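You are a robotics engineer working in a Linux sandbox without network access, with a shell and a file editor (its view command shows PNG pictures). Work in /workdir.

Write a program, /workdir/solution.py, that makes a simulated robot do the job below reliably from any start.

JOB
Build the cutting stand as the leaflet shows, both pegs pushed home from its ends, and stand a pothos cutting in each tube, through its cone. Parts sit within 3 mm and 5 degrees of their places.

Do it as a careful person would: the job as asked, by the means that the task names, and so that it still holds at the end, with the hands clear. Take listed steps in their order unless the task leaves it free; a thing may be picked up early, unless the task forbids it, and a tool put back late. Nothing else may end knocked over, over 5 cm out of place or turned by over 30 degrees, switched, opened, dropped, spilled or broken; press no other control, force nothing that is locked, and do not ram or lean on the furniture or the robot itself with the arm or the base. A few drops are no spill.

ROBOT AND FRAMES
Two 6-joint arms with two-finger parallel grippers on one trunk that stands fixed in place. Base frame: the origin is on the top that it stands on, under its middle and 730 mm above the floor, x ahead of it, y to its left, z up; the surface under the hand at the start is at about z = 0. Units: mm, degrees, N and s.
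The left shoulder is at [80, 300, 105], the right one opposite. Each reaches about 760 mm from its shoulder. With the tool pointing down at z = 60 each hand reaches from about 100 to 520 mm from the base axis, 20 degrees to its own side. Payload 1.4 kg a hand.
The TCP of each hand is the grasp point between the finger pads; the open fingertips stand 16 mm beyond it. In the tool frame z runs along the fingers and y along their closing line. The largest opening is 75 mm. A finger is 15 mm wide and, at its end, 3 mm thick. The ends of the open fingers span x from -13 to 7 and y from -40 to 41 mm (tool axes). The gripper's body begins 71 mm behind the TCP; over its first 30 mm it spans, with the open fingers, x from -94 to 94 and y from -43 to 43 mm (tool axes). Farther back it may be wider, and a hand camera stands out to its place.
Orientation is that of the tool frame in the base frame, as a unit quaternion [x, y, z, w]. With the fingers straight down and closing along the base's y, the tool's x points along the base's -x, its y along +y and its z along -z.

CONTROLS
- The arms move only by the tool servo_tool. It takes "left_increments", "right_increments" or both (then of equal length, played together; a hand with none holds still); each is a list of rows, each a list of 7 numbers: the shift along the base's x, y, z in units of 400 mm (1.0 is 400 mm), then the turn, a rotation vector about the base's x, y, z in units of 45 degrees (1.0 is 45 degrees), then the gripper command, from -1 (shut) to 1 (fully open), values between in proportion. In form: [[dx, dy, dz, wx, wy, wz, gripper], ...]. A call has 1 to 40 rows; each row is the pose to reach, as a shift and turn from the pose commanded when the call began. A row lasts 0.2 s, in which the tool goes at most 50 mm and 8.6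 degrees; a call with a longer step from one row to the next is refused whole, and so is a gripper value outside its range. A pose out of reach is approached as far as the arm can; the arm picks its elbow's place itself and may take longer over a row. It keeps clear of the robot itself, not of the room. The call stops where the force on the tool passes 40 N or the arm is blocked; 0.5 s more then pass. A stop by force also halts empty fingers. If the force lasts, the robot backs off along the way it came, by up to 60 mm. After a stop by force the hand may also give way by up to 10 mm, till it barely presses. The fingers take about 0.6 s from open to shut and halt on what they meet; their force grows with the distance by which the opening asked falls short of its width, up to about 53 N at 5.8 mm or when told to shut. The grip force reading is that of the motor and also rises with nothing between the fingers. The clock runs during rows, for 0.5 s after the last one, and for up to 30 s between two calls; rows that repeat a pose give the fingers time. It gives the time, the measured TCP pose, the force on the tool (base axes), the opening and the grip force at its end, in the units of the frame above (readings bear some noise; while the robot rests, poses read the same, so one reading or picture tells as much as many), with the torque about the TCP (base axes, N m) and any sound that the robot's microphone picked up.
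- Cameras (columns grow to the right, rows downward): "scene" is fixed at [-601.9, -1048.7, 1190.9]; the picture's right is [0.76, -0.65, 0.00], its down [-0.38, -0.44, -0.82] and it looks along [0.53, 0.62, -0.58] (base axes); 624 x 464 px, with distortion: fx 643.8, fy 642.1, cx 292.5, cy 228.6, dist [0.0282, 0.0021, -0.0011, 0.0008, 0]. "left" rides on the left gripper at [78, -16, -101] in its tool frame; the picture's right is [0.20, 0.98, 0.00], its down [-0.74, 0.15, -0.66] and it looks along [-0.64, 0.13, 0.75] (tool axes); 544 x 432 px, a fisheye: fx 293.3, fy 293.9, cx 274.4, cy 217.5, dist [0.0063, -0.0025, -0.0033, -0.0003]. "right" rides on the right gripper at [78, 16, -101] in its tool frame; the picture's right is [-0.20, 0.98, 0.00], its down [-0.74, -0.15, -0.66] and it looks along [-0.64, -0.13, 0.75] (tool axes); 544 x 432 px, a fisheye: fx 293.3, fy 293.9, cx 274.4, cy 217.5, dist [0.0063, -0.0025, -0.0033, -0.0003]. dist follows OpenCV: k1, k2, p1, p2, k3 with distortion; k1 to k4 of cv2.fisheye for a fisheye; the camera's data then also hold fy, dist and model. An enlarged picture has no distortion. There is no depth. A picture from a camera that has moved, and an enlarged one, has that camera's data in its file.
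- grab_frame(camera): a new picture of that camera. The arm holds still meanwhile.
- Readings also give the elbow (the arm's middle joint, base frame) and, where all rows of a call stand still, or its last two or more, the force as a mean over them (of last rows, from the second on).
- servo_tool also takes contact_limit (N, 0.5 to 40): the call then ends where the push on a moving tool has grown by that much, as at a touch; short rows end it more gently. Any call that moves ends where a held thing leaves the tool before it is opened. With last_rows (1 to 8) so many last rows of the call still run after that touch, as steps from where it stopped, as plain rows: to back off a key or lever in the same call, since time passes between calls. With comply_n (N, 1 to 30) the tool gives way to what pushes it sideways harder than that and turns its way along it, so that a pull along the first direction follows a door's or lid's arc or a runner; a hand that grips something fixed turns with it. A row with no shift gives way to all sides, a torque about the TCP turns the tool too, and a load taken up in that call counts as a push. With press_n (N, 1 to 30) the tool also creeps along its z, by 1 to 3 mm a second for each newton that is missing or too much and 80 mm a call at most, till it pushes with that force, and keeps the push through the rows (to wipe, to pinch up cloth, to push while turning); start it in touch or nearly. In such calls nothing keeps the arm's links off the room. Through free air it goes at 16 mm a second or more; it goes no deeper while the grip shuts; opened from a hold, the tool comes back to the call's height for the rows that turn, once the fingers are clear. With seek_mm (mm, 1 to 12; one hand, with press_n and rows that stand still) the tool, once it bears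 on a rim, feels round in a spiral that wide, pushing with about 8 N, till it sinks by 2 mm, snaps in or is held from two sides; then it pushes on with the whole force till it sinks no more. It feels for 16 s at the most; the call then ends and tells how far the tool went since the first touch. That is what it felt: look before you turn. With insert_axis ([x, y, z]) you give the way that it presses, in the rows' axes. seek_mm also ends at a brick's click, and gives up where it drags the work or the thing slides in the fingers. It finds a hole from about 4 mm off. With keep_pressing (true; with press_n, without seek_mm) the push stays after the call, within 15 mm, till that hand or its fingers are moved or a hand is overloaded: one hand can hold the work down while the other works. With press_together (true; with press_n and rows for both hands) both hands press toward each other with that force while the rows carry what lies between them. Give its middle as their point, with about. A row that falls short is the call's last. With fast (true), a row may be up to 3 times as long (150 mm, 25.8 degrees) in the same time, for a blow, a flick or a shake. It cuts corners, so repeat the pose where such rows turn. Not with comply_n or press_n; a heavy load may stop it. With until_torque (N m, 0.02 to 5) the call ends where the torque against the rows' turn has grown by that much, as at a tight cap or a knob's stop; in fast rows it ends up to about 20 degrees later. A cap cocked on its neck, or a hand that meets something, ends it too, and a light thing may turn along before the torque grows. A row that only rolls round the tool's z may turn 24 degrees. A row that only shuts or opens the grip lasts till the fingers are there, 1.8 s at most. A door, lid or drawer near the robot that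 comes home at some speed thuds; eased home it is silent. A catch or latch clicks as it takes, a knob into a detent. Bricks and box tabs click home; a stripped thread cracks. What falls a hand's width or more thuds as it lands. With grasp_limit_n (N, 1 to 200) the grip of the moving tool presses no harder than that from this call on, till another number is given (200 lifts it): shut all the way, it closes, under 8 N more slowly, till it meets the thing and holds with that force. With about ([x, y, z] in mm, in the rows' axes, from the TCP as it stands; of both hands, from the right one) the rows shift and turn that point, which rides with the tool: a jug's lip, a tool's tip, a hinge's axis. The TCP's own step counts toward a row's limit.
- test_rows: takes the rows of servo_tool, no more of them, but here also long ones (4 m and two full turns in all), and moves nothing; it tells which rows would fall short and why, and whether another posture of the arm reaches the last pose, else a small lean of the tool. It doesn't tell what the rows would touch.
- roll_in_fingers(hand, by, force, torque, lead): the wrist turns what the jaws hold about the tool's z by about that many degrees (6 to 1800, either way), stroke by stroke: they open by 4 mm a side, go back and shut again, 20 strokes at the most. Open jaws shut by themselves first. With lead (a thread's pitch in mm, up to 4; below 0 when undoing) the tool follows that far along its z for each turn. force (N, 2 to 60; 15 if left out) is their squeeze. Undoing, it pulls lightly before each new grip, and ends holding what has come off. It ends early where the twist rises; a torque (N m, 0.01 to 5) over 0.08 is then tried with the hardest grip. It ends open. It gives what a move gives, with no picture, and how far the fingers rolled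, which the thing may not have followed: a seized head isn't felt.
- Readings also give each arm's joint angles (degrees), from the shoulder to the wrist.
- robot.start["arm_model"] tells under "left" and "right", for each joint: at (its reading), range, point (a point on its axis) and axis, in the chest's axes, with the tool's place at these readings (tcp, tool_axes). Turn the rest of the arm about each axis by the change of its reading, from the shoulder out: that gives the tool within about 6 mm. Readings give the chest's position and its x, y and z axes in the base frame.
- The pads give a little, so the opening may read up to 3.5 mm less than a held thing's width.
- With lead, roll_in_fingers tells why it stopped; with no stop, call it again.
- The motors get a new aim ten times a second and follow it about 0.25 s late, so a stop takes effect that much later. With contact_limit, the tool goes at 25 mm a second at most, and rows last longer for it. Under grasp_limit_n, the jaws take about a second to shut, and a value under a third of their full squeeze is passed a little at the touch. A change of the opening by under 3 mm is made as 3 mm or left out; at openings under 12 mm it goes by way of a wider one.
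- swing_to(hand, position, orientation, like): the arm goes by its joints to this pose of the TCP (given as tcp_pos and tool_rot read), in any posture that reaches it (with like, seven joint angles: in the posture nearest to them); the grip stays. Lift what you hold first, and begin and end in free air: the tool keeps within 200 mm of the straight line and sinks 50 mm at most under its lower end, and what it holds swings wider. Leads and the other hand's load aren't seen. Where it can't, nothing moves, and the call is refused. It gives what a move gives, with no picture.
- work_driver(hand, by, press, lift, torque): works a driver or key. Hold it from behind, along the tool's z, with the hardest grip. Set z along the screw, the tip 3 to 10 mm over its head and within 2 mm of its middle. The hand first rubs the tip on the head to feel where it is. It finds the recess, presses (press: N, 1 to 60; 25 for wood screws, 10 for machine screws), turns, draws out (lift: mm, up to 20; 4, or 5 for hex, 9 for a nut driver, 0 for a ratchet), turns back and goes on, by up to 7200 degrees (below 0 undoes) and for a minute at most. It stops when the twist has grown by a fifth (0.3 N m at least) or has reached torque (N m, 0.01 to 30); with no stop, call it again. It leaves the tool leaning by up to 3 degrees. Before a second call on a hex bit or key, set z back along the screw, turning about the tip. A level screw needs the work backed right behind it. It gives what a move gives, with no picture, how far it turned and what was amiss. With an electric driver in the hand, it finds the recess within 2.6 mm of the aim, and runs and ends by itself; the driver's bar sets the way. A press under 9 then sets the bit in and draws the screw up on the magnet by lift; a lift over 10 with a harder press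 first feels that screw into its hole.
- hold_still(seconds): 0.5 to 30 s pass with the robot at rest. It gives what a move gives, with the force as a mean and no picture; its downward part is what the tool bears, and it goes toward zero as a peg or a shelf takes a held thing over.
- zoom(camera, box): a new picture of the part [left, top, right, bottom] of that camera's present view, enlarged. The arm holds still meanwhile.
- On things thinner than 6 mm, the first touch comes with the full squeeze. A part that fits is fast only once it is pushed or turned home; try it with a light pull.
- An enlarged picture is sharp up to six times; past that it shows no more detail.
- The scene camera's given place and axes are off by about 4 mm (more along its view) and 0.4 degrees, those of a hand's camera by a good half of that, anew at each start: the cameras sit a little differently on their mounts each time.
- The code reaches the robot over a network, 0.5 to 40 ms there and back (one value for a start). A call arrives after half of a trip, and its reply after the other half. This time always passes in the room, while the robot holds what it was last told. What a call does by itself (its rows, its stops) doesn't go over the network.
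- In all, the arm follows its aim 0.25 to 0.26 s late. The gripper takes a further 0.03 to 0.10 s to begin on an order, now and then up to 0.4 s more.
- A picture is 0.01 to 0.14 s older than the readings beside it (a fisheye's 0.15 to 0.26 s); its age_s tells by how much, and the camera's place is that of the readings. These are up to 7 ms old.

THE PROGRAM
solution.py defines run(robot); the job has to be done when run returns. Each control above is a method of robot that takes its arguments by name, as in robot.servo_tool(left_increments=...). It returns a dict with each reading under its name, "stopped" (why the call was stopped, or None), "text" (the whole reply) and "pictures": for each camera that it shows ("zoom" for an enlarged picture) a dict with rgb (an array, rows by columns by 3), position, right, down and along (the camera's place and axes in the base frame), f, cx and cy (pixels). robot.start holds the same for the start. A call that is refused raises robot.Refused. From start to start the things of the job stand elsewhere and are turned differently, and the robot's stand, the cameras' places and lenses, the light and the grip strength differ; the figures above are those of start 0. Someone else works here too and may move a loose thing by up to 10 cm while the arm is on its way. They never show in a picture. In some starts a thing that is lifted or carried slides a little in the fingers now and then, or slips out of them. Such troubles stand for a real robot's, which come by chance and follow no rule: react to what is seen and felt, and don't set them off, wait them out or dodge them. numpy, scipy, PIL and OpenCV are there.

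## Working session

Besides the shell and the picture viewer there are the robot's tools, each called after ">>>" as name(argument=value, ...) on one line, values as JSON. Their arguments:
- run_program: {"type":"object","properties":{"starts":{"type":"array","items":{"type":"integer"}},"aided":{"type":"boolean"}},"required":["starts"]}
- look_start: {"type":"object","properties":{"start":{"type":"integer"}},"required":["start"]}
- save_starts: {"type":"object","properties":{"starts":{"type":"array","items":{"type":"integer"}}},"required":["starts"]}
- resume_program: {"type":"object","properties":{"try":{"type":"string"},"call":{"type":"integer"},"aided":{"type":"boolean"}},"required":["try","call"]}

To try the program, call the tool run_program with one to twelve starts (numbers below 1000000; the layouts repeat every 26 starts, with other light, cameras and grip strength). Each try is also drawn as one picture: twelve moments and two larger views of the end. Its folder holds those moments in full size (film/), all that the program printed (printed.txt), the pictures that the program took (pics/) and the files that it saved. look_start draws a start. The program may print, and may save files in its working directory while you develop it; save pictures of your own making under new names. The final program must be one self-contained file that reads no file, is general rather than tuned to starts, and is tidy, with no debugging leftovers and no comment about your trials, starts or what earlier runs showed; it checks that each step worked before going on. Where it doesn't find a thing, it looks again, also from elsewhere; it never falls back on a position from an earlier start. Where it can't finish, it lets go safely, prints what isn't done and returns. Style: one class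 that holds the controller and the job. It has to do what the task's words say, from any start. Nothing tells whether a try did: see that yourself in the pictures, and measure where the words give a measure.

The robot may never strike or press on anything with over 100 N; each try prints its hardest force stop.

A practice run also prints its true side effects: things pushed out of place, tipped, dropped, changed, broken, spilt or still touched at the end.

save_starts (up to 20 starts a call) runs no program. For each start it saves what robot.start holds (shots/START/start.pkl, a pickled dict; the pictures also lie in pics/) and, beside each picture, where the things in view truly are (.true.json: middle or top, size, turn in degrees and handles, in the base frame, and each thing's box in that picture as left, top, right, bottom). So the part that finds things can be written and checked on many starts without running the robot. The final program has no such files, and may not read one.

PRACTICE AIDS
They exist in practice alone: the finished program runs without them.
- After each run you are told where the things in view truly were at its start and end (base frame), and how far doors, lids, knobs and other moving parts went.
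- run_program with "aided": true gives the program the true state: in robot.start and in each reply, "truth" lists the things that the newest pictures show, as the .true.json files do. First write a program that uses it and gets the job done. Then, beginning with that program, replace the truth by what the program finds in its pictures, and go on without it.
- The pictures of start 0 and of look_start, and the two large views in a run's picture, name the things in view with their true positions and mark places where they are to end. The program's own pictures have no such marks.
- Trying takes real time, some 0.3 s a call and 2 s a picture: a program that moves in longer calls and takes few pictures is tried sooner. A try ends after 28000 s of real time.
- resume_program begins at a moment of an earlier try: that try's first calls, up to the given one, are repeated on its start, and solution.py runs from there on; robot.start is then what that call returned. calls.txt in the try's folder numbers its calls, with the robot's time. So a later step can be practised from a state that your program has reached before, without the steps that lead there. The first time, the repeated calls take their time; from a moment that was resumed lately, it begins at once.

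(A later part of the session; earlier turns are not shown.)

```bash
cd /workdir && sed -n 945,1400p core.py
```

```text
        self.rng = np.random.default_rng(0)
        self.lenses = robot.start['pictures']
        self.arms = {}
        for hand, side in SIDE.items():
            arm = self.arms[hand] = Record(
                nominal=shift(60, 300 * side), errors=ERROR_MEAN.copy(), spring=np.zeros(6), bearing=np.zeros(6), play=0.0,
                opening=FULL_OPENING, asked=FULL_OPENING, held=None, grip=None, move=None, read=None)
            arm.foot = arm.nominal
            arm.read = self.read_joints(hand)
            arm.mount = inverse(frames(arm.nominal, arm.read)[-1]) @ camera_pose(self.lenses[hand])
        self.scene_pose = camera_pose(self.lenses['scene'])
        self.things, self.serial, self.board = [], 0, None
        self.room, self.searching = POLE + moved(WALL, shift(x=705)), False
        self.tabletop = grid((60,), (-330, 330))

    # ------------------------------------------------------------ where the arms are

    def read_joints(self, hand):
        """The motors' angles, sharpened by the finer reading of the TCP."""
        q, side, foot = self.reply[hand + '_joint angles'], -SIDE[hand], self.arms[hand].nominal
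        a = np.array([side * q[0], q[1], q[3], q[4], side * (q[5] - 90), side * q[6]])
        places = frames(foot, a + 0.01 * np.eye(7, 6, -1))[-1][:, :3, 3]
        J = (places[1:] - places[0]).T / 0.01
        return a + np.linalg.solve(J.T @ J + 2 * np.eye(6), J.T @ (self.reply[hand + '_tcp_pos'] - places[0]))

    def joints(self, hand):
        """The true angles of the links."""
        arm = self.arms[hand]
        return arm.read + joint_errors(arm.errors, arm.read, self.payload(hand)) + np.eye(6)[0] * arm.play * arm.errors[PLAY]

    def payload(self, hand):
        held = self.arms[hand].held
        return WEIGHTS.get(held.kind, 0.0) if held else 0.0

    def tool(self, hand, a=None):
        return frames(self.arms[hand].foot, self.joints(hand) if a is None else a)[-1]

    def camera(self, hand, a=None):
        arm = self.arms[hand]
        return self.tool(hand, a) @ arm.mount @ twist(arm.errors[MOUNT])

    def solve(self, hand, T):
        return joints_for(self.arms[hand].foot, T)

    def slack(self, hand, a):
        """Degrees left to the nearest joint limit or to the stretched arm; negative beyond reach."""
        a = a - self.arms[hand].errors[ZEROS]
        return np.nan_to_num(np.minimum(np.minimum(a - LOW, HIGH - a).min(-1), (a[..., 2] - 22) / 2), nan=-99)

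    def arm_solids(self, hand, camera=True, a=None, opening=None):
        links = frames(self.arms[hand].foot, self.joints(hand) if a is None else a)
        bodies = LINKS + [hand_solids(hand, opening or self.arms[hand].opening, camera)]
        return [s for body, T in zip(bodies, links) for s in moved(body, T)]

    # ------------------------------------------------------------ where the things are

    def add(self, kind, T, host=None):
        self.serial += 1
        self.things.append(Record(serial=self.serial, kind=kind, T=T, host=host, seat=None, views=None, lost=False, moves=0, mishaps=0))
        return self.things[-1]

    def put(self, thing, T):
        """Notes a new pose for a thing and for all that sits in it."""
        for other in self.things:
            if other.host is thing:
                other.T = T @ inverse(thing.T) @ other.T
        thing.T = T

    def solids(self, things):
        return [s for t in things for s in moved(SHAPES[t.kind].solids, t.T)]

    def known(self, *without):
        return [t for t in self.things if not t.lost and t not in without]

    def blockers(self, *without):
        return [s for t in self.known(*without) for s in moved(SHAPES[t.kind].opaque, t.T, -0.6)]

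    def other_arm(self, hand, parked_if_free):
        other = OTHER[hand]
        return self.arm_solids(other, a=parked(other) if parked_if_free and not self.arms[other].held else None)

    def obstacles(self, hand, without=(), other_parked=False):
        things = [t for t in self.things if t is not self.arms[hand].held and t not in without]
        unseen = LOW_THINGS * self.searching + TALL_THINGS * bool(self.missing('leaflet') or self.missing('carton'))
        return self.room + unseen + self.solids(things) + moved(self.other_arm(hand, other_parked), np.eye(4), 8)

    # ------------------------------------------------------------ keeping clear

    def clearance(self, *arguments, **options):
        return self.gaps(*arguments, **options).min(1)

    def gaps(self, hand, a, obstacles, opening=None, load=None, floor=0.0, far=40.0):
        """For each posture, the gaps between the arm with its load and each obstacle; the last one is to the table and itself."""
        if len(a) > 300:
            return np.concatenate([self.gaps(hand, half, obstacles, opening, load, floor, far) for half in np.array_split(a, 2)])
        out = np.full((len(a), len(obstacles) + 1), float(far))
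        if not len(a):
            return out
        arm = self.arms[hand]
        links = frames(arm.foot, a)
        tip = hand_balls(hand, arm.opening if opening is None else opening)
        tip = tip if load is None else np.vstack([tip, load])
        bodies = LINK_BALLS[1:] + [tip]
        points = np.concatenate([apply(T, b[:, :3]) for T, b in zip(links[1:], bodies)], 1)
        radii = np.concatenate([b[:, 3] for b in bodies])
        gaps = np.minimum(points[..., 2] - radii - floor, far)
        for T, link in zip(links[:3], LINKS):
            local = apply(inverse(T) @ links[-1], tip[:, :3]).reshape(-1, 3)
            gap = np.min([distance(s, local) for s in link], 0).reshape(len(a), -1) - tip[:, 3] - 6
            gap[:, (tip[:, 2] < -90) & (tip[:, 0] < 0) & (link is LINKS[2])] = far
            gaps[:, -len(tip):] = np.minimum(gaps[:, -len(tip):], gap)
        out[:, -1] = gaps.min(1)
        points, radii = points.reshape(-1, 3), np.tile(radii, len(a))
        x, y, z = np.ascontiguousarray(points.T)
        reach = radii + far
        for s, column in zip(obstacles, out.T):
            (cx, cy, cz), (ex, ey, ez) = s.T[:3, 3], abs(s.T[:3, :3]) @ s.half
            i = np.flatnonzero(abs(y - cy) < ey + reach)
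            i = i[(abs(z[i] - cz) < ez + reach[i]) & (abs(x[i] - cx) < ex + reach[i])]
            if len(i):
                np.minimum.at(column, i // gaps.shape[1], distance(s, points[i]) - radii[i])
        return out

    def load(self, hand):
        arm = self.arms[hand]
        return balls(moved(SHAPES[arm.held.kind].solids, arm.grip), 9) if arm.held else None

    def travel_of(self, hand, a):
        """The length of each step of a chain of postures, at the part of the hand that goes farthest."""
        marks = apply(self.tool(hand, a), [(0, 0, 16), (90, 0, -105), (-95, 0, -170)])
        return norm(np.diff(marks, axis=0)).max(1)

    def between(self, hand, a, b, step=14):
        length = self.travel_of(hand, np.linspace(a, b, 6)).sum()
        return np.linspace(a, b, int(length / step) + 2)

    def rising(self, hand, a, height):
        """Postures that take the TCP straight up, the hand leaning outward only as far as the joints ask."""
        T, out, lean = self.tool(hand, a), [a], 0.0
        sideways = turn('z', a[0])
        for z in np.arange(10, height + 9.9, 10):
            leans = lean + np.arange(0, 9)
            poses = shift(*T[:3, 3]) @ shift(z=z) @ sideways @ turn('y', -leans) @ inverse(sideways) @ shift(*-T[:3, 3]) @ T
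            options = self.solve(hand, poses)
            fine = np.flatnonzero(self.slack(hand, options) >= min(5, self.slack(hand, a) - 0.5))
            if not len(fine):
                break
            lean = leans[fine[0]]
            out.append(options[fine[0]])
        return np.array(out)

    def escaping(self, hand, a, obstacles, load):
        """Postures that take the hand, step by step, to where it has the most room, and then up."""
        out, steps = [a], shift(*10 * unit(grid((-1, 0, 1), (-1, 0, 1), (1, 0.1))).T)
        for _ in range(10):
            options = self.solve(hand, steps @ self.tool(hand, out[-1]))
            options = options[self.slack(hand, options) >= min(2, self.slack(hand, a))]
            gaps = self.clearance(hand, options, obstacles, load=load)
            if not len(options) or gaps.max() > 35:
                break
            out.append(options[gaps.argmax()])
        return np.array(out[:-1] + list(self.rising(hand, out[-1], 80)))

    def find_way(self, hand, goal):
        """A chain of postures to the goal, clear of everything known, and its gaps; None if there is no way."""
        start, obstacles, load = self.joints(hand), self.obstacles(hand), self.load(hand)
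        ends = self.gaps(hand, np.array([start, goal]), obstacles, load=load)
        if ends[1].min() < -3:
            return None
        ends = np.minimum(ends, np.maximum(ends.min(1, keepdims=True), 4)) - 2
        ups = [self.rising(hand, a, 160) for a in (start, goal)]

        def drawn_in(a, share):
            return a + share * (np.array([a[0], -15, 68, 68, 0, a[5]]) - a)

        def routes():
            yield [start, goal]
            for i, j in ((0, 5), (5, 0), (5, 5), (10, 10), (16, 16)):
                yield [*ups[0][:i + 1:2], *ups[1][:j + 1:2][::-1]]
            for s, t in ((0.3, 0.3), (0.6, 0.6), (1, 0.4), (0.4, 1), (1, 1)):
                yield [start, drawn_in(start, s), drawn_in(goal, t), goal]
            outs = [self.escaping(hand, a, obstacles, load) for a in (start, goal)]
            yield from ([*first, *last[::-1]] for first in (ups[0][:9], outs[0]) for last in (ups[1][:9], outs[1]))
            for _ in range(50):
                first, last = (up[:self.rng.integers(1, 18):2] if self.rng.random() < 0.5 else out for up, out in zip(ups, outs))
                vias = [drawn_in(a, self.rng.uniform(0.1, 1)) + self.rng.normal(size=6) * (12, 10, 10, 15, 20, 30) for a in (first[-1], last[-1])]
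                yield [*first, *np.clip(vias, LOW + (8, 8, 35, 8, 8, 8), HIGH - 8), *last[::-1]]

        for margin, slope in ((30, 0.25), (14, 0.06)):
            for route in routes():
                a = np.vstack([start] + [self.between(hand, p, q)[1:] for p, q in zip(route, route[1:])])
                gone = np.r_[0, np.cumsum(self.travel_of(hand, a))][:, None]
                need = np.minimum(margin, np.minimum(ends[0] + slope * gone, ends[1] + slope * (gone[-1] - gone)))
                if (self.gaps(hand, a[1::4], obstacles, load=load) >= need[1::4]).all():
                    gaps = self.gaps(hand, a, obstacles, load=load)
                    if (gaps >= need).all():
                        return a[1:], gaps[1:].min(1)
        return None

    # ------------------------------------------------------------ moving

    def bearing(self, hand, a):
        """How far the aims have to lead the motors to bear the held thing."""
        out = np.zeros(np.shape(a))
        out[..., 1:5] = GIVE[1:5] * (gravity_torques(a) - gravity_torques(a, self.payload(hand)))
        return out

    def command(self, hand, aims, **options):
        """Sends aims, given as motor angles, one a row; arm.spring is how far the last aim leads the motors besides the bearing."""
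        arm = self.arms[hand]
        chain, halts = np.clip(aims + self.bearing(hand, aims), LOW + 0.3, HIGH - 0.3), 0
        while len(chain):
            start = arm.read + arm.spring + arm.bearing
            chain = in_short_steps(np.vstack([start, chain]))
            start, poses = frames(arm.nominal, start)[-1], frames(arm.nominal, chain[:40])[-1]
            turns = untwist(poses @ inverse(start))[:, 3:]
            count = 1 + np.cumprod(norm(np.diff(turns, axis=0)) < 8.5).sum()
            rows = np.c_[(poses - start)[:, :3, 3] / 400, turns / 45, np.full(len(poses), 2 * arm.asked / FULL_OPENING - 1)]
            due = self.reply['time_s'] + 0.2 * count
            self.take_reply(self.robot.servo_tool(**{hand + '_increments': rows[:count].tolist()}, **options))
            stopped, lag = self.reply['stopped'], abs(chain[:count] - arm.read).max(1)
            halted = bool(stopped) or self.reply['time_s'] < due or lag[-1] > 25
            halts += halted
            arm.bearing = self.bearing(hand, arm.read) * (not halted)
            arm.spring = (chain[count - 1] - arm.read - arm.bearing) * (not halted)
            if arm.held and not self.holds(arm.move):
                self.lose(hand)
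            if stopped and 'left the tool' not in stopped or halts > 4:
                raise RuntimeError(f'the {hand} arm was stopped: {stopped or "it falls short of its aims"}')
            chain = chain[lag.argmin() + 1 if halted else count:] if arm.held or not stopped else ()

    def lose(self, hand):
        """Notes that a thing has left the hand, and where it is likely to have landed."""
        arm = self.arms[hand]
        thing, arm.held = arm.held, None
        below = [T for T in (arm.move.take.stations[0], arm.move.leave.stations[0] @ arm.move.turn) if norm((T - thing.T)[:2, 3]) < 20]
        thing.T, thing.lost = below[0] if below else shift(z=-corners(self.solids([thing]))[:, 2].min()) @ thing.T, True
        thing.host = self.host_of(thing)
        self.set_fingers(hand, arm.move.part.opening)
        raise RuntimeError(f'the {thing.kind} slipped out of the {hand} hand')

    def take_reply(self, reply):
        self.reply = reply
        for hand, arm in self.arms.items():
            before, arm.read = arm.read, self.read_joints(hand)
            arm.spring = arm.spring + before - arm.read
            arm.play = np.clip(arm.play - (arm.read[0] - before[0]) / arm.errors[PLAY], -1, 1)
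            arm.opening = reply[hand + '_grip_width']
            if arm.held:
                arm.held.T = self.tool(hand) @ arm.grip

    def motor_angles(self, hand, a):
        return a - joint_errors(self.arms[hand].errors, a, self.payload(hand))

    def follow(self, hand, postures, speed):
        """Goes through a chain of postures, easing in and out, with the aims ahead by the friction."""
        arm = self.arms[hand]
        postures = np.vstack([self.joints(hand), postures])
        turns = norm(untwist(inverse(self.tool(hand, postures[:-1])) @ self.tool(hand, postures[1:]))[:, 3:])
        clock = np.r_[0, np.cumsum(np.maximum(self.travel_of(hand, postures) / speed, turns / 26) + 1e-6)]
        count = int(clock[-1] / 0.2) + 3
        pace = np.minimum(np.minimum(np.arange(1, count + 1), np.arange(count, 0, -1)), 3)
        times = np.r_[0, np.cumsum(pace)] / pace.sum() * clock[-1]
        a = self.motor_angles(hand, np.array([np.interp(times, clock, column) for column in postures.T]).T)
        lead, aims = np.clip(arm.spring, -FRICTION, FRICTION), []
        for last, now in zip(a, a[1:]):
            lead = np.clip(lead + 3 * (now - last), -0.8 * FRICTION, 0.8 * FRICTION)
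            aims.append(now + lead)
        self.command(hand, np.array(aims))

    def go(self, hand, goal):
        """Goes to a posture, slowly where the way is narrow."""
        way = self.find_way(hand, goal)
        if way:
            self.follow(hand, way[0], np.clip(5 * way[1], 45, 190))
        return bool(way)

    def go_to(self, hand, T):
        if not (self.park(OTHER[hand]) and self.go(hand, self.reach(hand, T))):
            raise RuntimeError(f'the {hand} arm finds no free way')

    def reach(self, hand, poses):
        a = self.solve(hand, poses)
        if np.isnan(a).any():
            raise RuntimeError(f'the {hand} arm cannot reach that far')
        return a

    def glide(self, hand, T, speed=35):
        """Takes the tool to a pose on the straight way."""
        here = self.tool(hand)
        step = untwist(inverse(here) @ T)
        shares = np.linspace(0, 1, int(max(norm(step[:3]) / 4, norm(step[3:]) / 2)) + 2)[1:, None]
        self.follow(hand, self.reach(hand, here @ twist(shares * step)), speed)

    def wiggle(self, hand, postures, strengths=GENTLE):
        """Goes through postures, one a row, with a shake that overcomes the friction of the joints and of a tight fit."""
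        shake = (strengths * (-1) ** np.arange(len(strengths)))[:, None] * SHAKE
        self.command(hand, self.motor_angles(hand, postures) + shake)
        self.arms[hand].play = 0.0

    def pressing(self, hand, poses, point, force):
        """The postures to aim at, so that the tool stays at these poses while a point of it presses with a force."""
        a = self.reach(hand, poses)
        levers = np.stack([apply(self.tool(hand, a + d), point) - apply(poses, point) for d in 0.01 * np.eye(6)], -2) / np.radians(10)
        return a + GIVE * (levers * np.asarray(force)[..., None, :]).sum(-1)

    def settle(self, hand, T, tolerance=1.2, points=((0, 0, 0),), tries=3):
        """Shakes the joints free of their friction, in free air, until these points of the tool are where the pose puts them."""
        arm = self.arms[hand]
        for _ in range(tries):
            self.wiggle(hand, self.reach(hand, T), FADING)
            arm.spring *= np.interp(abs(arm.spring), (0.2, 0.8), (0.65, 0.15))
            if norm(apply(self.tool(hand), points) - apply(T, points)).max() < tolerance:
                return True
        return False

    def set_fingers(self, hand, opening, **options):
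        arm = self.arms[hand]
        arm.asked = opening
        self.command(hand, np.tile(arm.read + arm.spring, (4, 1)), **options)

    def park(self, hand):
        """Takes a free hand out of the way."""
        return bool(self.arms[hand].held) or abs(self.joints(hand) - parked(hand)).max() < 4 or self.go(hand, parked(hand))

    def begin_search(self):
        """Lifts both hands, as far as there is a free way up, and from now on keeps them above anything that may stand on the table."""
        self.searching, top = False, 200 if self.board else 270
        for hand in SIDE:
            start, obstacles, ways = self.joints(hand), self.obstacles(hand, [t for t in self.things if t.lost]), []
            for a in ([start], self.escaping(hand, start, obstacles, None)) if self.tool(hand)[2, 3] < top - 10 else ():
                a = np.vstack([a, self.rising(hand, a[-1], top - self.tool(hand, a[-1])[2, 3])[1:]])
                gaps = self.gaps(hand, a, obstacles)
                ways.append(a[:np.cumprod((gaps >= np.minimum(gaps[0] - 2, 5)).all(1)).sum()])
            a = max(ways, key=lambda a: min(self.tool(hand, a[-1])[2, 3], top - 20), default=[start])
            if len(a) > 1:
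                self.follow(hand, a[1:], 80)
        self.searching = True

    # ------------------------------------------------------------ looking

    def look(self, camera, points=None, pad=10, frame=None):
        """An enlarged picture that holds the points."""
        lens = self.lenses[camera]
        size = np.array(lens['rgb'].shape[1::-1])
        C = self.scene_pose if camera == 'scene' else self.camera(camera)
        if frame is None:
            uv = lens_pixels(lens, apply(inverse(C), points))
            low, high = np.clip(uv.min(0) - pad, 0, size - 60), np.clip(uv.max(0) + pad, 60, size)
            grow = np.maximum(130 - (high - low), 0) / 2
            frame = np.r_[np.maximum(low - grow, 0), np.minimum(high + grow, size)]
        reply = self.robot.zoom(camera=camera, box=[int(v) for v in frame])
        blockers = [s for hand in SIDE for s in moved(self.arm_solids(hand, hand != camera), np.eye(4), 1 if hand == camera else 5)]
        return make_view(reply['pictures']['zoom'], C, blockers + POLE, 0 if points is None else 0.2)

    def in_sight(self, hand, a, points, blockers=(), frame=(15, 15, 529, 417)):
        """For each posture, which of the points the hand's camera would see."""
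        arm = self.arms[hand]
        tool, C = self.tool(hand, a), self.camera(hand, a)
        uv = lens_pixels(self.lenses[hand], apply(inverse(C), points))
        seen = (uv > frame[:2]).all(-1) & (uv < frame[2:]).all(-1)
        local = apply(inverse(tool), points).reshape(-1, 3)
        seen &= ~hidden(arm.mount[:3, 3], local, hand_solids(hand, arm.opening, False)).reshape(seen.shape)
        links = frames(arm.foot, a)
        for k in np.flatnonzero(seen.any(1)) if blockers else ():
            body = moved(LINKS[0], links[0][k]) + moved(LINKS[1][:1], links[1][k])
            seen[k, seen[k]] = ~hidden(C[k, :3, 3], points[seen[k]], body + blockers)
        return seen

    def tour(self, hand, postures):
        """Goes to each of the postures in turn, the nearest first, and rests there."""
        if postures:
            self.park(OTHER[hand])
        while postures:
            here = self.joints(hand)
            if self.go(hand, postures.pop(int(np.argmin([abs(a - here).max() for a in postures])))):
                self.take_reply(self.robot.hold_still(seconds=0.5))
                yield

    def scan(self, region, count, views):
        """So many more views that each spot of a region has been seen from above, and several times."""
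        spots = grid(np.arange(max(region[0][0], 60), min(region[1][0], 730), 45),
                     np.arange(max(region[0][1], -820), min(region[1][1], 830), 45), (0, 100.0))
        for solid in self.solids([t for t in self.known() if t is self.board]):
            spots[distance(solid, spots) <= 0, 2] = 26

        def quality(C):
            sight = spots - C[..., None, :3, 3]
            return np.clip(-1.4 * unit(sight)[..., 2] - 0.2, 0, 1) * np.clip(450 / norm(sight), 0, 1)

        blockers, options, worth = POLE + self.blockers(), [], []
        for hand in SIDE:
            a = self.rng.uniform((-110, -45, 40, 20, -80, -140), (110, 50, 150, 130, 80, 140), (4000, 6)).clip(LOW + 5, HIGH - 5)
            a = a[(self.tool(hand, a)[:, 2, 3] > 150) & (self.camera(hand, a)[:, 2, 2] < -0.5)][:700]
            a = a[self.clearance(hand, a, self.obstacles(hand, other_parked=True)) > 30]
            options += [(hand, posture) for posture in a]
            worth.append(self.in_sight(hand, a, spots, blockers, WIDE) * quality(self.camera(hand, a)))
        worth, chosen = np.vstack(worth), []
        seen = sum((shows(v, spots, blockers) * quality(v.C) for v in views), np.zeros(len(spots)))
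        for _ in range(count):
            chosen.append((worth @ 0.15 ** seen).argmax())
            seen += worth[chosen[-1]]
            worth[chosen[-1]] = 0
        return [self.look(hand, frame=WIDE) for hand in SIDE
                for _ in self.tour(hand, [options[i][1] for i in chosen if options[i][0] == hand])]

    def viewpoints(self, hand, points, count, blockers, steep):
        """Postures from which the hand's camera sees the points from close by and from different sides, and what the worst one costs."""
        arm, middle, n = self.arms[hand], points.mean(0), 12000
        uniform = self.rng.uniform
        eye = shift(*middle) @ turn('z', uniform(0, 360, n)) @ turn('y', uniform(0, 90, n)) @ shift(z=uniform(170, 430, n))
        C = eye @ turn('x', 180) @ turn('z', uniform(0, 360, n)) @ turn('x', uniform(-32, -5, n)) @ turn('y', uniform(-28, 28, n))
        a = self.solve(hand, C @ inverse(arm.mount @ twist(arm.errors[MOUNT])))
        sight = C[:, :3, 3] - middle
        cost = norm(sight) / 100 + abs(np.degrees(np.arcsin(unit(sight)[:, 2])) - steep) / 15 + abs(a - self.joints(hand)).max(1) / 100
        i = np.flatnonzero((self.slack(hand, a) > 4) & (self.tool(hand, a)[:, 2, 3] > 70 + 70 * self.searching))
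        i = i[np.argsort(cost[i])[:1200]]
        i = i[self.clearance(hand, a[i], self.obstacles(hand, other_parked=True)) > 30][:300]
        if len(i) < count:
            return list(a[i]), 99 - len(i)
        cost, chosen = cost[i] + 6 * (1 - self.in_sight(hand, a[i], points, blockers + POLE + self.other_arm(hand, True)).mean(1)), []
        for _ in range(count):
            worst = cost.min()
            chosen.append(i[cost.argmin()])
            cost = cost + 1.5 / (0.05 + norm(unit(sight[i]) - unit(sight[chosen[-1]]))) ** 1.5
        return list(a[chosen]), worst

    def close_views(self, points, count, blockers, steep=50):
        """Close views of the points, by the free hand that sees them best."""
        plans = {hand: self.viewpoints(hand, points, count, blockers, steep) for hand in SIDE if not self.arms[hand].held}
        hand = min(plans, key=lambda hand: plans[hand][1])
        return [self.look(hand, points) for _ in self.tour(hand, plans[hand][0])]

    # ------------------------------------------------------------ calibration

    def board_in_camera(self, hand, errors, read, play, board):
        arm = self.arms[hand]
        a = read + joint_errors(errors, read) + np.eye(6)[0] * play[..., None] * errors[PLAY]
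        return inverse(frames(arm.nominal @ twist(errors[FOOT]), a)[-1] @ arm.mount @ twist(errors[MOUNT])) @ board

    def calibration_postures(self, hand, board, count):
        """Postures with the board in sight that together tell the most about the arm's errors."""
        arm = self.arms[hand]
        toward = np.degrees(np.arctan2(*(board - arm.nominal)[1::-1, 3]))
        a = self.rng.uniform((toward - 65, -35, 30, -30, -70, -105), (toward + 65, 65, 135, 80, 70, 105), (6000, 6))
        a = a[(self.tool(hand, a)[:, 2, 3] > 140) & (self.tool(hand, a)[:, 0, 3] > 60)]
        marks = apply(board, grid(span(200, 100), (-48, 48), (24,)))
        a = a[self.in_sight(hand, a, marks).mean(1) > 0.75][:400]
        a = a[self.clearance(hand, a, self.obstacles(hand, other_parked=True)) > 30]
        seen = self.board_in_camera(hand, arm.errors, a, np.zeros(len(a)), board)
        J = np.stack([untwist(inverse(seen) @ self.board_in_camera(hand, arm.errors + d, a, np.zeros(len(a)), board))
                      for d in np.diag(ERROR_SPREAD) * 0.01], -1) * 100
        J /= np.array([0.4, 0.4, 0.6, 0.3, 0.1, 0.1])[:, None] * (0.3 + norm(seen[:, :3, 3]) / 400)[:, None, None]
        chosen, known = [], np.eye(len(ERROR_SPREAD))
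        for _ in range(min(count, len(a))):
            gain = np.linalg.slogdet(np.eye(6) + J @ np.linalg.inv(known) @ np.swapaxes(J, 1, 2))[1]
```

```bash
cd /workdir && sed -n 1400,1830p core.py
```

```text
            gain = np.linalg.slogdet(np.eye(6) + J @ np.linalg.inv(known) @ np.swapaxes(J, 1, 2))[1]
            gain[chosen] = -9
            chosen.append(gain.argmax())
            known = known + J[chosen[-1]].T @ J[chosen[-1]]
        return list(a[chosen])

    def sight_board(self, hand, board, doubt):
        """Measures the board from where the hand's camera is, whose aim may be off by doubt degrees."""
        arm, form = self.arms[hand], SHAPES['board']
        view = self.look(hand, apply(board, corners(form.solids)), 10 + 4 * doubt)
        turns = grid(*[span(doubt, max(doubt / 8, 0.5))] * 3)
        poses = view.C @ twist(np.c_[0 * turns, turns]) @ inverse(view.C) @ board
        found = best_fit([view], form, board, poses, match(view, form, board, poses, 6), (40, 40, 40, 15, 15, 15))
        if found.share < 0.7 or found.count < 80:
            return None
        doubts = np.linalg.inv(found.information / 0.5 ** 2 + 1e-4 * np.eye(6)) + np.diag([0.2, 0.2, 0.2, 0.25, 0.04, 0.04]) ** 2
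        return Record(hand=hand, read=arm.read, play=arm.play, seen=inverse(view.C) @ found.T,
                      weight=np.linalg.cholesky(np.linalg.inv(doubts)).T)

    def adjust(self, sightings, guess):
        """Finds both arms' errors and the board's place from all sightings of the board."""
        n = len(ERROR_MEAN)
        spread = np.r_[ERROR_SPREAD, ERROR_SPREAD, 12, 12, 2]
        mean = np.r_[ERROR_MEAN, ERROR_MEAN, guess[:2, 3], yaw_of(guess)]
        groups = [(k, hand, {key: np.array([getattr(s, key) for s in sightings if s.hand == hand]) for key in ('read', 'play', 'seen', 'weight')})
                  for k, hand in enumerate(SIDE) if any(s.hand == hand for s in sightings)]

        def misses(x):
            return np.concatenate([(g['weight'] @ untwist(inverse(g['seen']) @ self.board_in_camera(
                hand, x[k * n:k * n + n], g['read'], g['play'], flat(*x[-3:])))[..., None])[..., 0] for k, hand, g in groups])

        x = mean.copy()
        for scale in (100, 12, 5, 4):
            miss = misses(x)
            J = np.stack([(misses(x + d) - miss).ravel() for d in np.diag(spread) * 0.01], -1) * 100
            weight = np.repeat(1 / (1 + (norm(miss) / scale) ** 2), 6)
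            x += spread * np.linalg.solve(J.T @ (J * weight[:, None]) + np.eye(len(x)), -J.T @ (weight * miss.ravel()) - (x - mean) / spread)
        for k, arm in enumerate(self.arms.values()):
            arm.errors = x[k * n:k * n + n]
            arm.foot = arm.nominal @ twist(arm.errors[FOOT])
        return flat(*x[-3:])

    def calibrate(self, guess):
        sightings, board = [], guess
        for hand in SIDE:
            mine = 0
            for _ in self.tour(hand, self.calibration_postures(hand, board, 12)):
                sighting = self.sight_board(hand, board, 7 if mine < 3 else 3)
                if sighting:
                    sightings.append(sighting)
                    mine += 1
                    if mine in (3, 6):
                        board = self.adjust(sightings, guess)
            if mine < 5:
                raise RuntimeError(f'the {hand} camera could not find the base board')
        return self.adjust(sightings, guess)

    # ------------------------------------------------------------ finding things

    def first_sight_of_board(self):
        """The board as the scene camera shows it; the arm on its side bows aside in case it hides the board."""
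        views, form = [], SHAPES['board']
        hand = 'left' if self.scene_pose[1, 3] > 0 else 'right'
        self.park(OTHER[hand])
        for posture in (parked(hand), (95 * SIDE[hand], 25, 60, 60, 0, 0), (50 * SIDE[hand], 30, 60, 45, 0, 0)):
            self.go(hand, np.array(posture, float))
            views += [self.look('scene', grid((200, 580), (y - 230, y + 230), (0, 30)), 0) for y in (-300, 0, 300)]
            guesses = [(score, locate(views, form, T, 8, (8, 8, 8, 0.4, 0.4, 3))) for T, score in spot(views, form, TABLE, 4, [])]
            score, found = max(guesses, key=lambda guess: guess[0] * guess[1].share)
            if score > 0.55 and found.share > 0.7:
                break
        return flat(*found.T[:2, 3], yaw_of(found.T))

    def missing(self, kind):
        return INVENTORY[kind][0] - sum(t.kind == kind for t in self.things)

    def greens(self, views, wanted=None):
        """The green in the views, without that of the known cuttings other than the wanted one."""
        cuttings = [t for t in self.known() if t.kind == 'cutting']
        printed = [s for t in self.things if t.kind in ('leaflet', 'carton') for s in moved(SHAPES[t.kind].solids[:1], t.T, 3)]
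        blockers = self.blockers(*cuttings) + self.solids([t for t in self.known() if t.kind == 'tube'])
        maps = green_maps(views, blockers, None if wanted and wanted.T[2, 2] > 0.5 else printed)
        for thing in cuttings:
            for view, chart in zip(views, maps) if thing is not wanted else ():
                erase_cutting(view, [chart], thing.T)
        return maps

    def guesses(self, kind, views, region, count, rest=None, base=0.0):
        """Fits for things of a kind that the views may show and that are not known yet, the likeliest first."""
        if kind == 'cutting':
            standing = [t.T @ hole @ ANY_YAW for t in self.known() if t.kind == 'block' for hole in IN_BLOCK]
            for T, score in spot_cuttings(views, self.greens(views), region, count, standing, self.rng):
                yield Record(T=T, share=score - 0.2)
            return
        form, blockers, rigid = SHAPES[kind], self.blockers(), self.solids([t for t in self.known() if t.kind != 'cutting'])
        for T, score in spot(views, form if rest is None else from_above(form, rest), region, count + 4, blockers, base):
            T = T if rest is None else T @ rest
            core = balls(moved(form.solids[:1], T), 12)[:, :3]
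            if score > INVENTORY[kind][1] * (1 if rest is None else 0.5) and all(distance(s, core).min() > 0 for s in rigid):
                best = sorted(views, key=lambda v: -len(visible_edges(v, form, T, blockers)[0]))[:6]
                yield locate(best, form, T, 12 if kind in ('leaflet', 'carton') else 5, STANDING if rest is None else FALLEN, blockers)

    def admit(self, kind, found):
        """Adds a thing that a fit has shown, after a closer look if the fit leaves doubt."""
        form, least = SHAPES[kind], INVENTORY[kind][2]
        if 0.6 * least < found.share < least + 0.08:
            views = self.close_views(corners(moved(form.solids, found.T)), 3, self.blockers())
            if not views:
                return
            if kind == 'cutting':
                T, score = fit_lying_cutting(views, self.greens(views), found.T, 5, self.rng)
                found = Record(T=T, share=score - 0.2)
            else:
                found = locate(views, form, found.T, 4, STANDING, self.blockers())
        if found.share > least:
            thing = self.add(kind, found.T)
            thing.host = self.holder_of(thing)
            for content, offset in IN_RACK if kind == 'rack' else ():
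                self.add(content, found.T @ offset, thing)

    def take_stock(self):
        """Looks over the table, from ever new sides, until nothing is missing."""
        self.begin_search()
        views = []
        for count in (30, 10, 10):
            views += self.scan(TABLE, count, views)
            for kind in filter(self.missing, SOUGHT):
                for found in self.guesses(kind, views, TABLE, self.missing(kind)):
                    self.admit(kind, found)
                    if not self.missing(kind):
                        break
            if not any(map(self.missing, SOUGHT)):
                break
        self.tabletop = np.vstack([self.tabletop, corners(self.solids(self.things))[:, :2]])
        self.room = POLE + moved(WALL, shift(x=max(705, self.tabletop[:, 0].max())))

    def survey(self):
        self.begin_search()
        self.board = self.add('board', self.calibrate(self.first_sight_of_board()))
        self.take_stock()

    # ------------------------------------------------------------ planning

    def access(self, hand, thing, part, stations, turns, usable, hosts, ignored=()):
        """For each grip: what it costs to hold the thing, best turned, at all stations; and the open hand's way from the first."""
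        grip, turned = grid(np.flatnonzero(usable), np.arange(len(turns))).T
        local = turns[turned] @ part.grips[grip]
        poses = stations[0] @ local
        others = self.obstacles(hand, [thing, *hosts, *ignored], True)
        fingers = hand_balls(hand, part.opening)

        def cost_at(poses):
            _, first, back = np.unique(poses.reshape(-1, 16).round(1) + 0, axis=0, return_index=True, return_inverse=True)
            a = self.solve(hand, poses[first])
            slack, cost = self.slack(hand, a), np.full(len(a), np.inf)
            low = apply(poses[first], fingers[:, :3])[..., 2].min(1)
            i = np.flatnonzero((slack > 1.5) & (low > -0.3))
            near = self.clearance(hand, a[i], self.solids(hosts), part.opening, floor=-1.5, far=6)
            i, near = i[near > 1], near[near > 1]
            gap = self.clearance(hand, a[i], others, part.opening, floor=-20, far=20)
            cost[i] = np.where(gap > -2, 150 / np.maximum(gap + 5, 1) ** 2 + 1.5 / near + 8 / slack[i] + 0.01 * abs(a[i, 4]), np.inf)
            return cost[back.ravel()]

        def clear_of_thing(local):
            points = apply(local, fingers[:, :3]).reshape(-1, 3)
            gaps = np.min([distance(s, points) for s in SHAPES[thing.kind].solids], 0)
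            return (gaps.reshape(len(local), -1) - fingers[:, 3]).min(1) > 1

        cost = np.zeros(len(poses))
        for station in stations:
            i = np.flatnonzero(np.isfinite(cost))
            cost[i] = np.maximum(cost[i], cost_at(station @ local[i])) if len(i) else 0
        best, ways = np.full(len(poses), np.inf), np.zeros((len(poses), 3))
        for back, up, along, length, extra in RETREATS:
            way = length * unit(up * np.eye(3)[2] + poses[:, :3, :3] @ (along, 0, -back))
            total = np.where(best > cost + extra + 1, cost + extra, np.inf)
            for share in (1, 0.6, 0.3, 0):
                i = np.flatnonzero(np.isfinite(total))
                if len(i):
                    away = shift(*(share * way[i]).T) @ poses[i]
                    clear = clear_of_thing(inverse(stations[0] @ turns[turned[i]]) @ away)
                    total[i] += np.where(clear, cost_at(away) / 5 if share else 0, np.inf)
            ways[total < best], best = way[total < best], np.minimum(best, total)
        best += min(thing.mishaps, 3) * self.rng.uniform(0, 1, len(best))
        out = Record(cost=np.full(len(usable), np.inf), turn=np.zeros((len(usable), 4, 4)), way=np.zeros((len(usable), 3)), stations=stations)
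        order = np.argsort(-best)
        out.cost[grip[order]], out.turn[grip[order]], out.way[grip[order]] = best[order], turns[turned[order]], ways[order]
        return out

    def usable(self, part, ways=None):
        """For each hand, the grips that serve these ways; without ways, all."""
        return {hand: np.isfinite(ways[hand].cost) if ways else np.ones(len(part.grips), bool) for hand in SIDE}

    def possible(self, ways):
        return any(np.isfinite(way.cost).any() for way in ways.values())

    def ways_to_take(self, thing, part, T, others=None, ignored=()):
        """How each hand can take a thing at T, or leave it there, by the grips that also serve the other ways."""
        hosts, lift, turns, way = [], np.array([0, 0, part.lift]), part.symmetry, ENTRIES[thing.kind]
        if T is thing.T and thing.host is self.board:
            hosts, lift = self.stand(), (T @ way.frame)[:3, 2] * (way.depth + 12)
        elif T is thing.T and thing.host:
            hosts, lift = [thing.host], np.array([0, 0, max(part.lift, SHAPES[thing.host.kind].level + 10 - T[2, 3])])
        if thing.kind == 'cutting':
            turns = turn('z', [(np.degrees(np.arctan2(T[2, 1], T[2, 0])) + 7.5) % 15 - 7.5])
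        stations = shift(*np.outer(lift, np.linspace(0, 1, int(norm(lift) / 45) + 2))) @ T
        return {hand: self.access(hand, thing, part, stations, turns, usable, hosts, ignored) for hand, usable in self.usable(part, others).items()}

    def ways_to_seat(self, thing, part, seat, others=None, ignored=()):
        turns, way = self.leaf_turns(seat) if thing.kind == 'cutting' else part.symmetry, ENTRIES[thing.kind]
        stations = self.before_seat(thing.kind, seat, np.linspace(way.last, way.depth + 12, int(way.depth / 45) + 2))
        stations = np.vstack([stations, [self.board.T @ way.lookout @ inverse(self.board.T) @ stations[-1]]])
        hosts = self.stand()
        return {hand: self.access(hand, thing, part, stations, turns, usable, hosts, ignored) for hand, usable in self.usable(part, others).items()}

    def leaf_turns(self, seat):
        """The turns of a cutting in a seat that keep its leaf off the free seats and the other leaves."""
        others = [apply(inverse(self.board.T) @ t.T, (0, 35, 205)) for t in self.things if t.kind == 'cutting' and t.seat is not None]
        others = np.array(others + [other[:3, 3] for other in self.free_seats('cutting') if not np.array_equal(other, seat)])
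        return ANY_YAW[norm(apply(seat @ ANY_YAW, (0, 50, 0))[:, None, :2] - others[:, :2]).min(1) > 42]

    def before_seat(self, kind, seat, gap, aside=np.eye(4)):
        """A part's pose on its way into a seat."""
        frame = ENTRIES[kind].frame
        return self.board.T @ seat @ frame @ shift(z=gap) @ aside @ inverse(frame)

    def best_move(self, thing, part, takes, leaves, seat=None):
        """The best hand and grip for both ends of a move; None if no grip serves both."""
        costs = {hand: part.cost + takes[hand].cost + leaves[hand].cost for hand in SIDE}
        hand = min(SIDE, key=lambda hand: costs[hand].min())
        i = costs[hand].argmin()
        if not np.isfinite(costs[hand][i]):
            return None
        take, leave = (Record(way=ways[hand].way[i], stations=ways[hand].stations) for ways in (takes, leaves))
        turned = takes[hand].turn[i]
        return Record(cost=costs[hand][i], hand=hand, thing=thing, part=part, seat=seat, take=take, leave=leave,
                      grip=turned @ part.grips[i], turn=leaves[hand].turn[i] @ inverse(turned))

    def cheapest(self, moves, fair=FAIR_COST, count=1):
        """The cheapest of the moves, of which no more are worked out once so many have a fair cost."""
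        found = []
        for move in filter(None, moves):
            found.append(move)
            if sum(m.cost < fair for m in found) == count:
                break
        return min(found, key=lambda m: m.cost, default=None)

    def free_places(self, thing, rest, near, avoided=()):
        """Poses in which a thing could rest on the bare table, amid where things were found; those first that are roomy and near a point."""
        n = 2000
        poses = flat(*self.rng.uniform((140, -660, 0), (580, 660, 360), (n, 3)).T) @ rest
        body = balls(SHAPES[thing.kind].solids, 14)
        points = apply(poses, body[:, :3]).reshape(-1, 3)
        feet = [s for arm in self.arms.values() for s in moved([drum(0, 100, 75)], arm.foot)]
        solids = self.room + feet + self.solids([t for t in self.things if t is not thing]) + list(avoided)
        rim = ConvexHull(self.tabletop).equations
        inside = 30 - (points[:, :2] @ rim[:, :2].T + rim[:, 2]).max(1)
        room = (np.min([inside] + [distance(s, points) for s in solids], 0).reshape(n, -1) - body[:, 3]).min(1)
        far = norm(apply(poses, body[:, :3].mean(0))[:, :2] - near)
        order = np.argsort(far / 8 - np.minimum(room, 60) + self.rng.uniform(0, 25, n))
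        return poses[order[room[order] > 15][:40]]

    def rests_for(self, thing):
        """The poses to let go of a thing in: the proper one, or else one that leaves it no worse than it lies."""
        kind, up = thing.kind, thing.T[2, :3]
        if kind == 'cutting':
            return [lying(thing.T)]
        rank = np.argmin([abs(R[2, 2] - up[2]) if len(GRIPS[kind][0].symmetry) > 1 else norm(R[2, :3] - up) for R in rests(kind)])
        topples = [(goal, on_origin(kind, R)) for R, goal in TOPPLES.get(kind, ()) if goal < rank]
        return [T for _, T in sorted(list(enumerate(rests(kind)[:rank + 1])) + topples, key=lambda option: option[0])]

    def plan_direct(self, thing, seat, ignored=()):
        def moves():
            for part in GRIPS[thing.kind]:
                takes = self.ways_to_take(thing, part, thing.T, ignored=ignored)
                yield self.best_move(thing, part, takes, self.ways_to_seat(thing, part, seat, takes, ignored), seat)

        return self.cheapest(moves())

    def plan_relay(self, thing, seat, ignored=()):
        """A move to a place from which a hand can take the thing to its seat."""
        usual = GRIPS[thing.kind][0]
        leaves = self.ways_to_seat(thing, usual, seat, ignored=ignored)
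        seater = min(SIDE, key=lambda hand: leaves[hand].cost.min())

        def moves():
            for part in GRIPS[thing.kind] if self.possible(leaves) else ():
                takes = self.ways_to_take(thing, part, thing.T, ignored=ignored)
                taker = min(SIDE, key=lambda hand: takes[hand].cost.min())
                near = (280, 180 * (SIDE[taker] + SIDE[seater]))
                for T in self.free_places(thing, self.rests_for(thing)[0], near) if self.possible(takes) else ():
                    first = self.best_move(thing, part, takes, self.ways_to_take(thing, part, T, takes, ignored))
                    second = first and self.best_move(thing, usual, self.ways_to_take(thing, usual, T, leaves, ignored), leaves)
                    if second:
                        first.cost = max(first.cost, second.cost) + 0.2 * min(first.cost, second.cost) + DETOUR
                        yield first

        return self.cheapest(moves(), FAIR_COST + DETOUR, 3)

    def places_for(self, thing, part, takes, rest, avoided=()):
        """A move that takes a thing to a roomy place away from the board."""
        avoided = moved(SHAPES['board'].solids, self.board.T, 50) + list(avoided)
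        places = self.free_places(thing, rest, (330, 1.3 * thing.T[1, 3]), avoided) if self.possible(takes) else ()
        return self.cheapest((self.best_move(thing, part, takes, self.ways_to_take(thing, part, T, takes)) for T in places), count=3)

    def plan_aside(self, thing, avoided=(), ignored=()):
        """A move that takes a thing elsewhere and puts it as nearly right as can be."""
        self.measured(thing)
        takes = [(part, self.ways_to_take(thing, part, thing.T, ignored=ignored)) for part in GRIPS[thing.kind]]
        moves = (self.cheapest(self.places_for(thing, part, ways, rest, avoided) for part, ways in takes) for rest in self.rests_for(thing))
        return next(filter(None, moves), None)

    def loose(self, *kinds):
        return [t for t in self.things if t.kind in kinds and t.seat is None]

    def gap(self, thing, solids):
        body = balls(self.solids([thing]), 5)
        return min((distance(s, body[:, :3]) - body[:, 3]).min() for s in solids)

    def lying_on(self, thing):
        """The loose cuttings that a thing would carry along if it were lifted."""
        swept = [s for z in range(10, 130, 6) for s in moved(self.solids([thing]), shift(z=z))]
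        return [t for t in self.loose('cutting') if t is not thing and self.gap(t, swept) < 2]

    def plan_clearing(self, thing, seat):
        """A move that takes another loose thing out of the way of this one."""
        others = [t for t in self.loose('peg', 'tube', 'cone', 'cutting') if t is not thing]
        move = self.cheapest(plan(thing, seat, others) for plan in (self.plan_direct, self.plan_relay)) or self.plan_aside(thing, (), others)
        if not move:
            return None
        poses = [T @ grip for end, grip in ((move.take, move.grip), (move.leave, move.turn @ move.grip))
                 for T in (*end.stations, shift(*end.way) @ end.stations[0])]
        lane = [s for a in self.solve(move.hand, np.array(poses)) for s in self.arm_solids(move.hand, a=a, opening=move.part.opening)]
        blockers = self.lying_on(thing) or sorted((t for t in others if self.gap(t, lane) < 8), key=lambda t: self.gap(t, lane))
        return self.cheapest(self.plan_aside(t, moved(lane, np.eye(4), 15)) for t in blockers if t.moves < MOST_MOVES)

    def next_move(self, kind, seats):
        """The most direct of the moves that bring a step forward."""
        things = sorted(self.loose(kind), key=lambda t: t.T[1, 3])
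        seats = sorted(seats, key=lambda seat: (self.board.T @ seat)[1, 3])
        order = sorted(np.ndindex(len(things), len(seats)), key=lambda p: (abs(p[0] - p[1]), things[p[0]].mishaps))
        pairs = [(things[i], seats[j]) for i, j in order]
        free = [(thing, seat) for thing, seat in pairs if not self.lying_on(thing)]

        def moves():
            yield from (self.measured(thing) and self.plan_direct(thing, seat) for thing, seat in free)
            yield from (self.measured(thing) and self.plan_relay(thing, seat) for thing, seat in free[:len(things)] if thing.moves < MOST_MOVES)
            yield from (self.measured(thing) and self.plan_clearing(thing, seat) for thing, seat in pairs[:len(things)])

        return (self.cheapest(self.plan_aside(cutting) for cutting in self.lying_on(self.board) if cutting.host is not self.board)
                or self.cheapest(moves()) or self.cheapest(self.plan_aside(thing) for thing in things if thing.moves < MOST_MOVES))

    # ------------------------------------------------------------ checking by eye

    def stand(self):
        return [self.board] + [t for t in self.things if t.seat is not None and t.kind != 'cutting']

    def free_seats(self, kind):
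        return [seat for seat in STEPS[kind] if not any(t.kind == kind and np.array_equal(t.seat, seat) for t in self.things)]

    def nearest_seat(self, thing):
        return min(self.free_seats(thing.kind), key=lambda seat: norm((self.board.T @ seat - thing.T)[:3, 3]))

    def offset(self, thing, seat):
        """How far a part is short of a seat, and how far beside the way into it."""
        way = ENTRIES[thing.kind]
        poses = inverse(self.board.T @ seat) @ thing.T @ GRIPS[thing.kind][0].symmetry
        off = min((apply(poses, way.foot) - way.foot) @ way.frame[:3, :3], key=lambda off: norm(off).max())
        return off[:, 2].max(), norm(off[:, :2]).max()

    def holder_of(self, thing):
        holders = [t for t in self.things if t.kind in ('rack', 'block') and t is not thing and thing.T[2, 2] > 0.9]
        return next((t for t in holders if distance(self.solids([t])[0], apply(thing.T, [(0, 0, 5)])) < -3), None)

    def host_of(self, thing):
        """The board, the rack or the block, if a part sticks in it."""
        if thing.kind in STEPS:
            way, (gap, aside) = ENTRIES[thing.kind], self.offset(thing, self.nearest_seat(thing))
            if -way.leeway[0] - 2 < gap < way.depth + (4 if thing.kind == 'peg' else -2) and aside < way.leeway[1] and thing.T[2, 2] > 0.95:
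                return self.board
        return self.holder_of(thing)

    def note(self, thing, T):
        """Notes a measured pose, and whether a part has reached its seat; a peg has only once it has been squeezed home."""
        self.put(thing, T)
        thing.lost, thing.host = False, self.host_of(thing)
        if thing.host is self.board and thing.kind != 'peg':
            self.accept(thing)

    def accept(self, thing):
        seat = self.nearest_seat(thing)
        if self.offset(thing, seat)[0] < ENTRIES[thing.kind].leeway[0]:
            thing.seat, thing.T = seat, thing.T if thing.kind == 'cutting' else self.board.T @ seat

    def round_seat(self, seat):
        """Points that span the stand near a seat."""
        top = corners(self.solids(self.stand()))[:, 2].max()
        return apply(self.board.T, grid(np.clip(seat[0, 3] + np.array([-110, 110]), -200, 200), (-48, 48), (24, top)))

    def sight(self, views, thing, T, doubt, spread=STANDING):
        """A fit for a thing that should be near T, together with what is fixed in it."""
        if thing.kind == 'cutting':
            maps = self.greens(views, thing)
            if thing.host is self.board:
                T = fit_standing_cutting(views, maps, self.board.T @ self.nearest_seat(thing), self.rng)[0]
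                return Record(T=T, share=green_share(views, maps, T) - 0.1)
            T, score = fit_lying_cutting(views, maps, T, doubt, self.rng)
            return Record(T=T, share=score - 0.1)
        members = [thing] + [t for t in self.known() if t.host is thing and t.seat is not None and t.kind not in ('tube', 'cutting')]
        form = joined([(SHAPES[t.kind], inverse(thing.T) @ t.T) for t in members]) if members[1:] else SHAPES[thing.kind]
        blockers = self.blockers(*members) + moved(self.solids([t for t in self.things if t.lost and t.host is thing]), np.eye(4), 2)
        if thing.host is self.board and spread is not FALLEN:
            way, seat = ENTRIES[thing.kind], self.nearest_seat(thing)
            found = locate_along(views, form, self.board.T @ seat, (self.board.T @ seat @ way.frame)[:3, 2] * way.depth, blockers)
        else:
            aligned = spread is STANDING and (thing.host or thing.kind == 'plate' and len(views) == 1)
            found = locate(views, form, T, doubt, LOOSE if aligned else spread, blockers)
        found.share *= min(found.count / 25, 1)
        if thing.kind in WARMTHS and not thing.host and warmth(views, form, found.T, blockers) < WARMTHS[thing.kind]:
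            found.share /= 2
        return found

    def find_stand(self, views, doubt=5):
        """Notes where exactly the stand stands, if the views show it."""
        found = self.sight(views, self.board, flat(*self.board.T[:2, 3], yaw_of(self.board.T)), doubt)
        seen = found.share > 0.5 and found.count > 60
        if seen:
            self.put(self.board, found.T)
        return seen

    def find_again(self, hand, thing):
```

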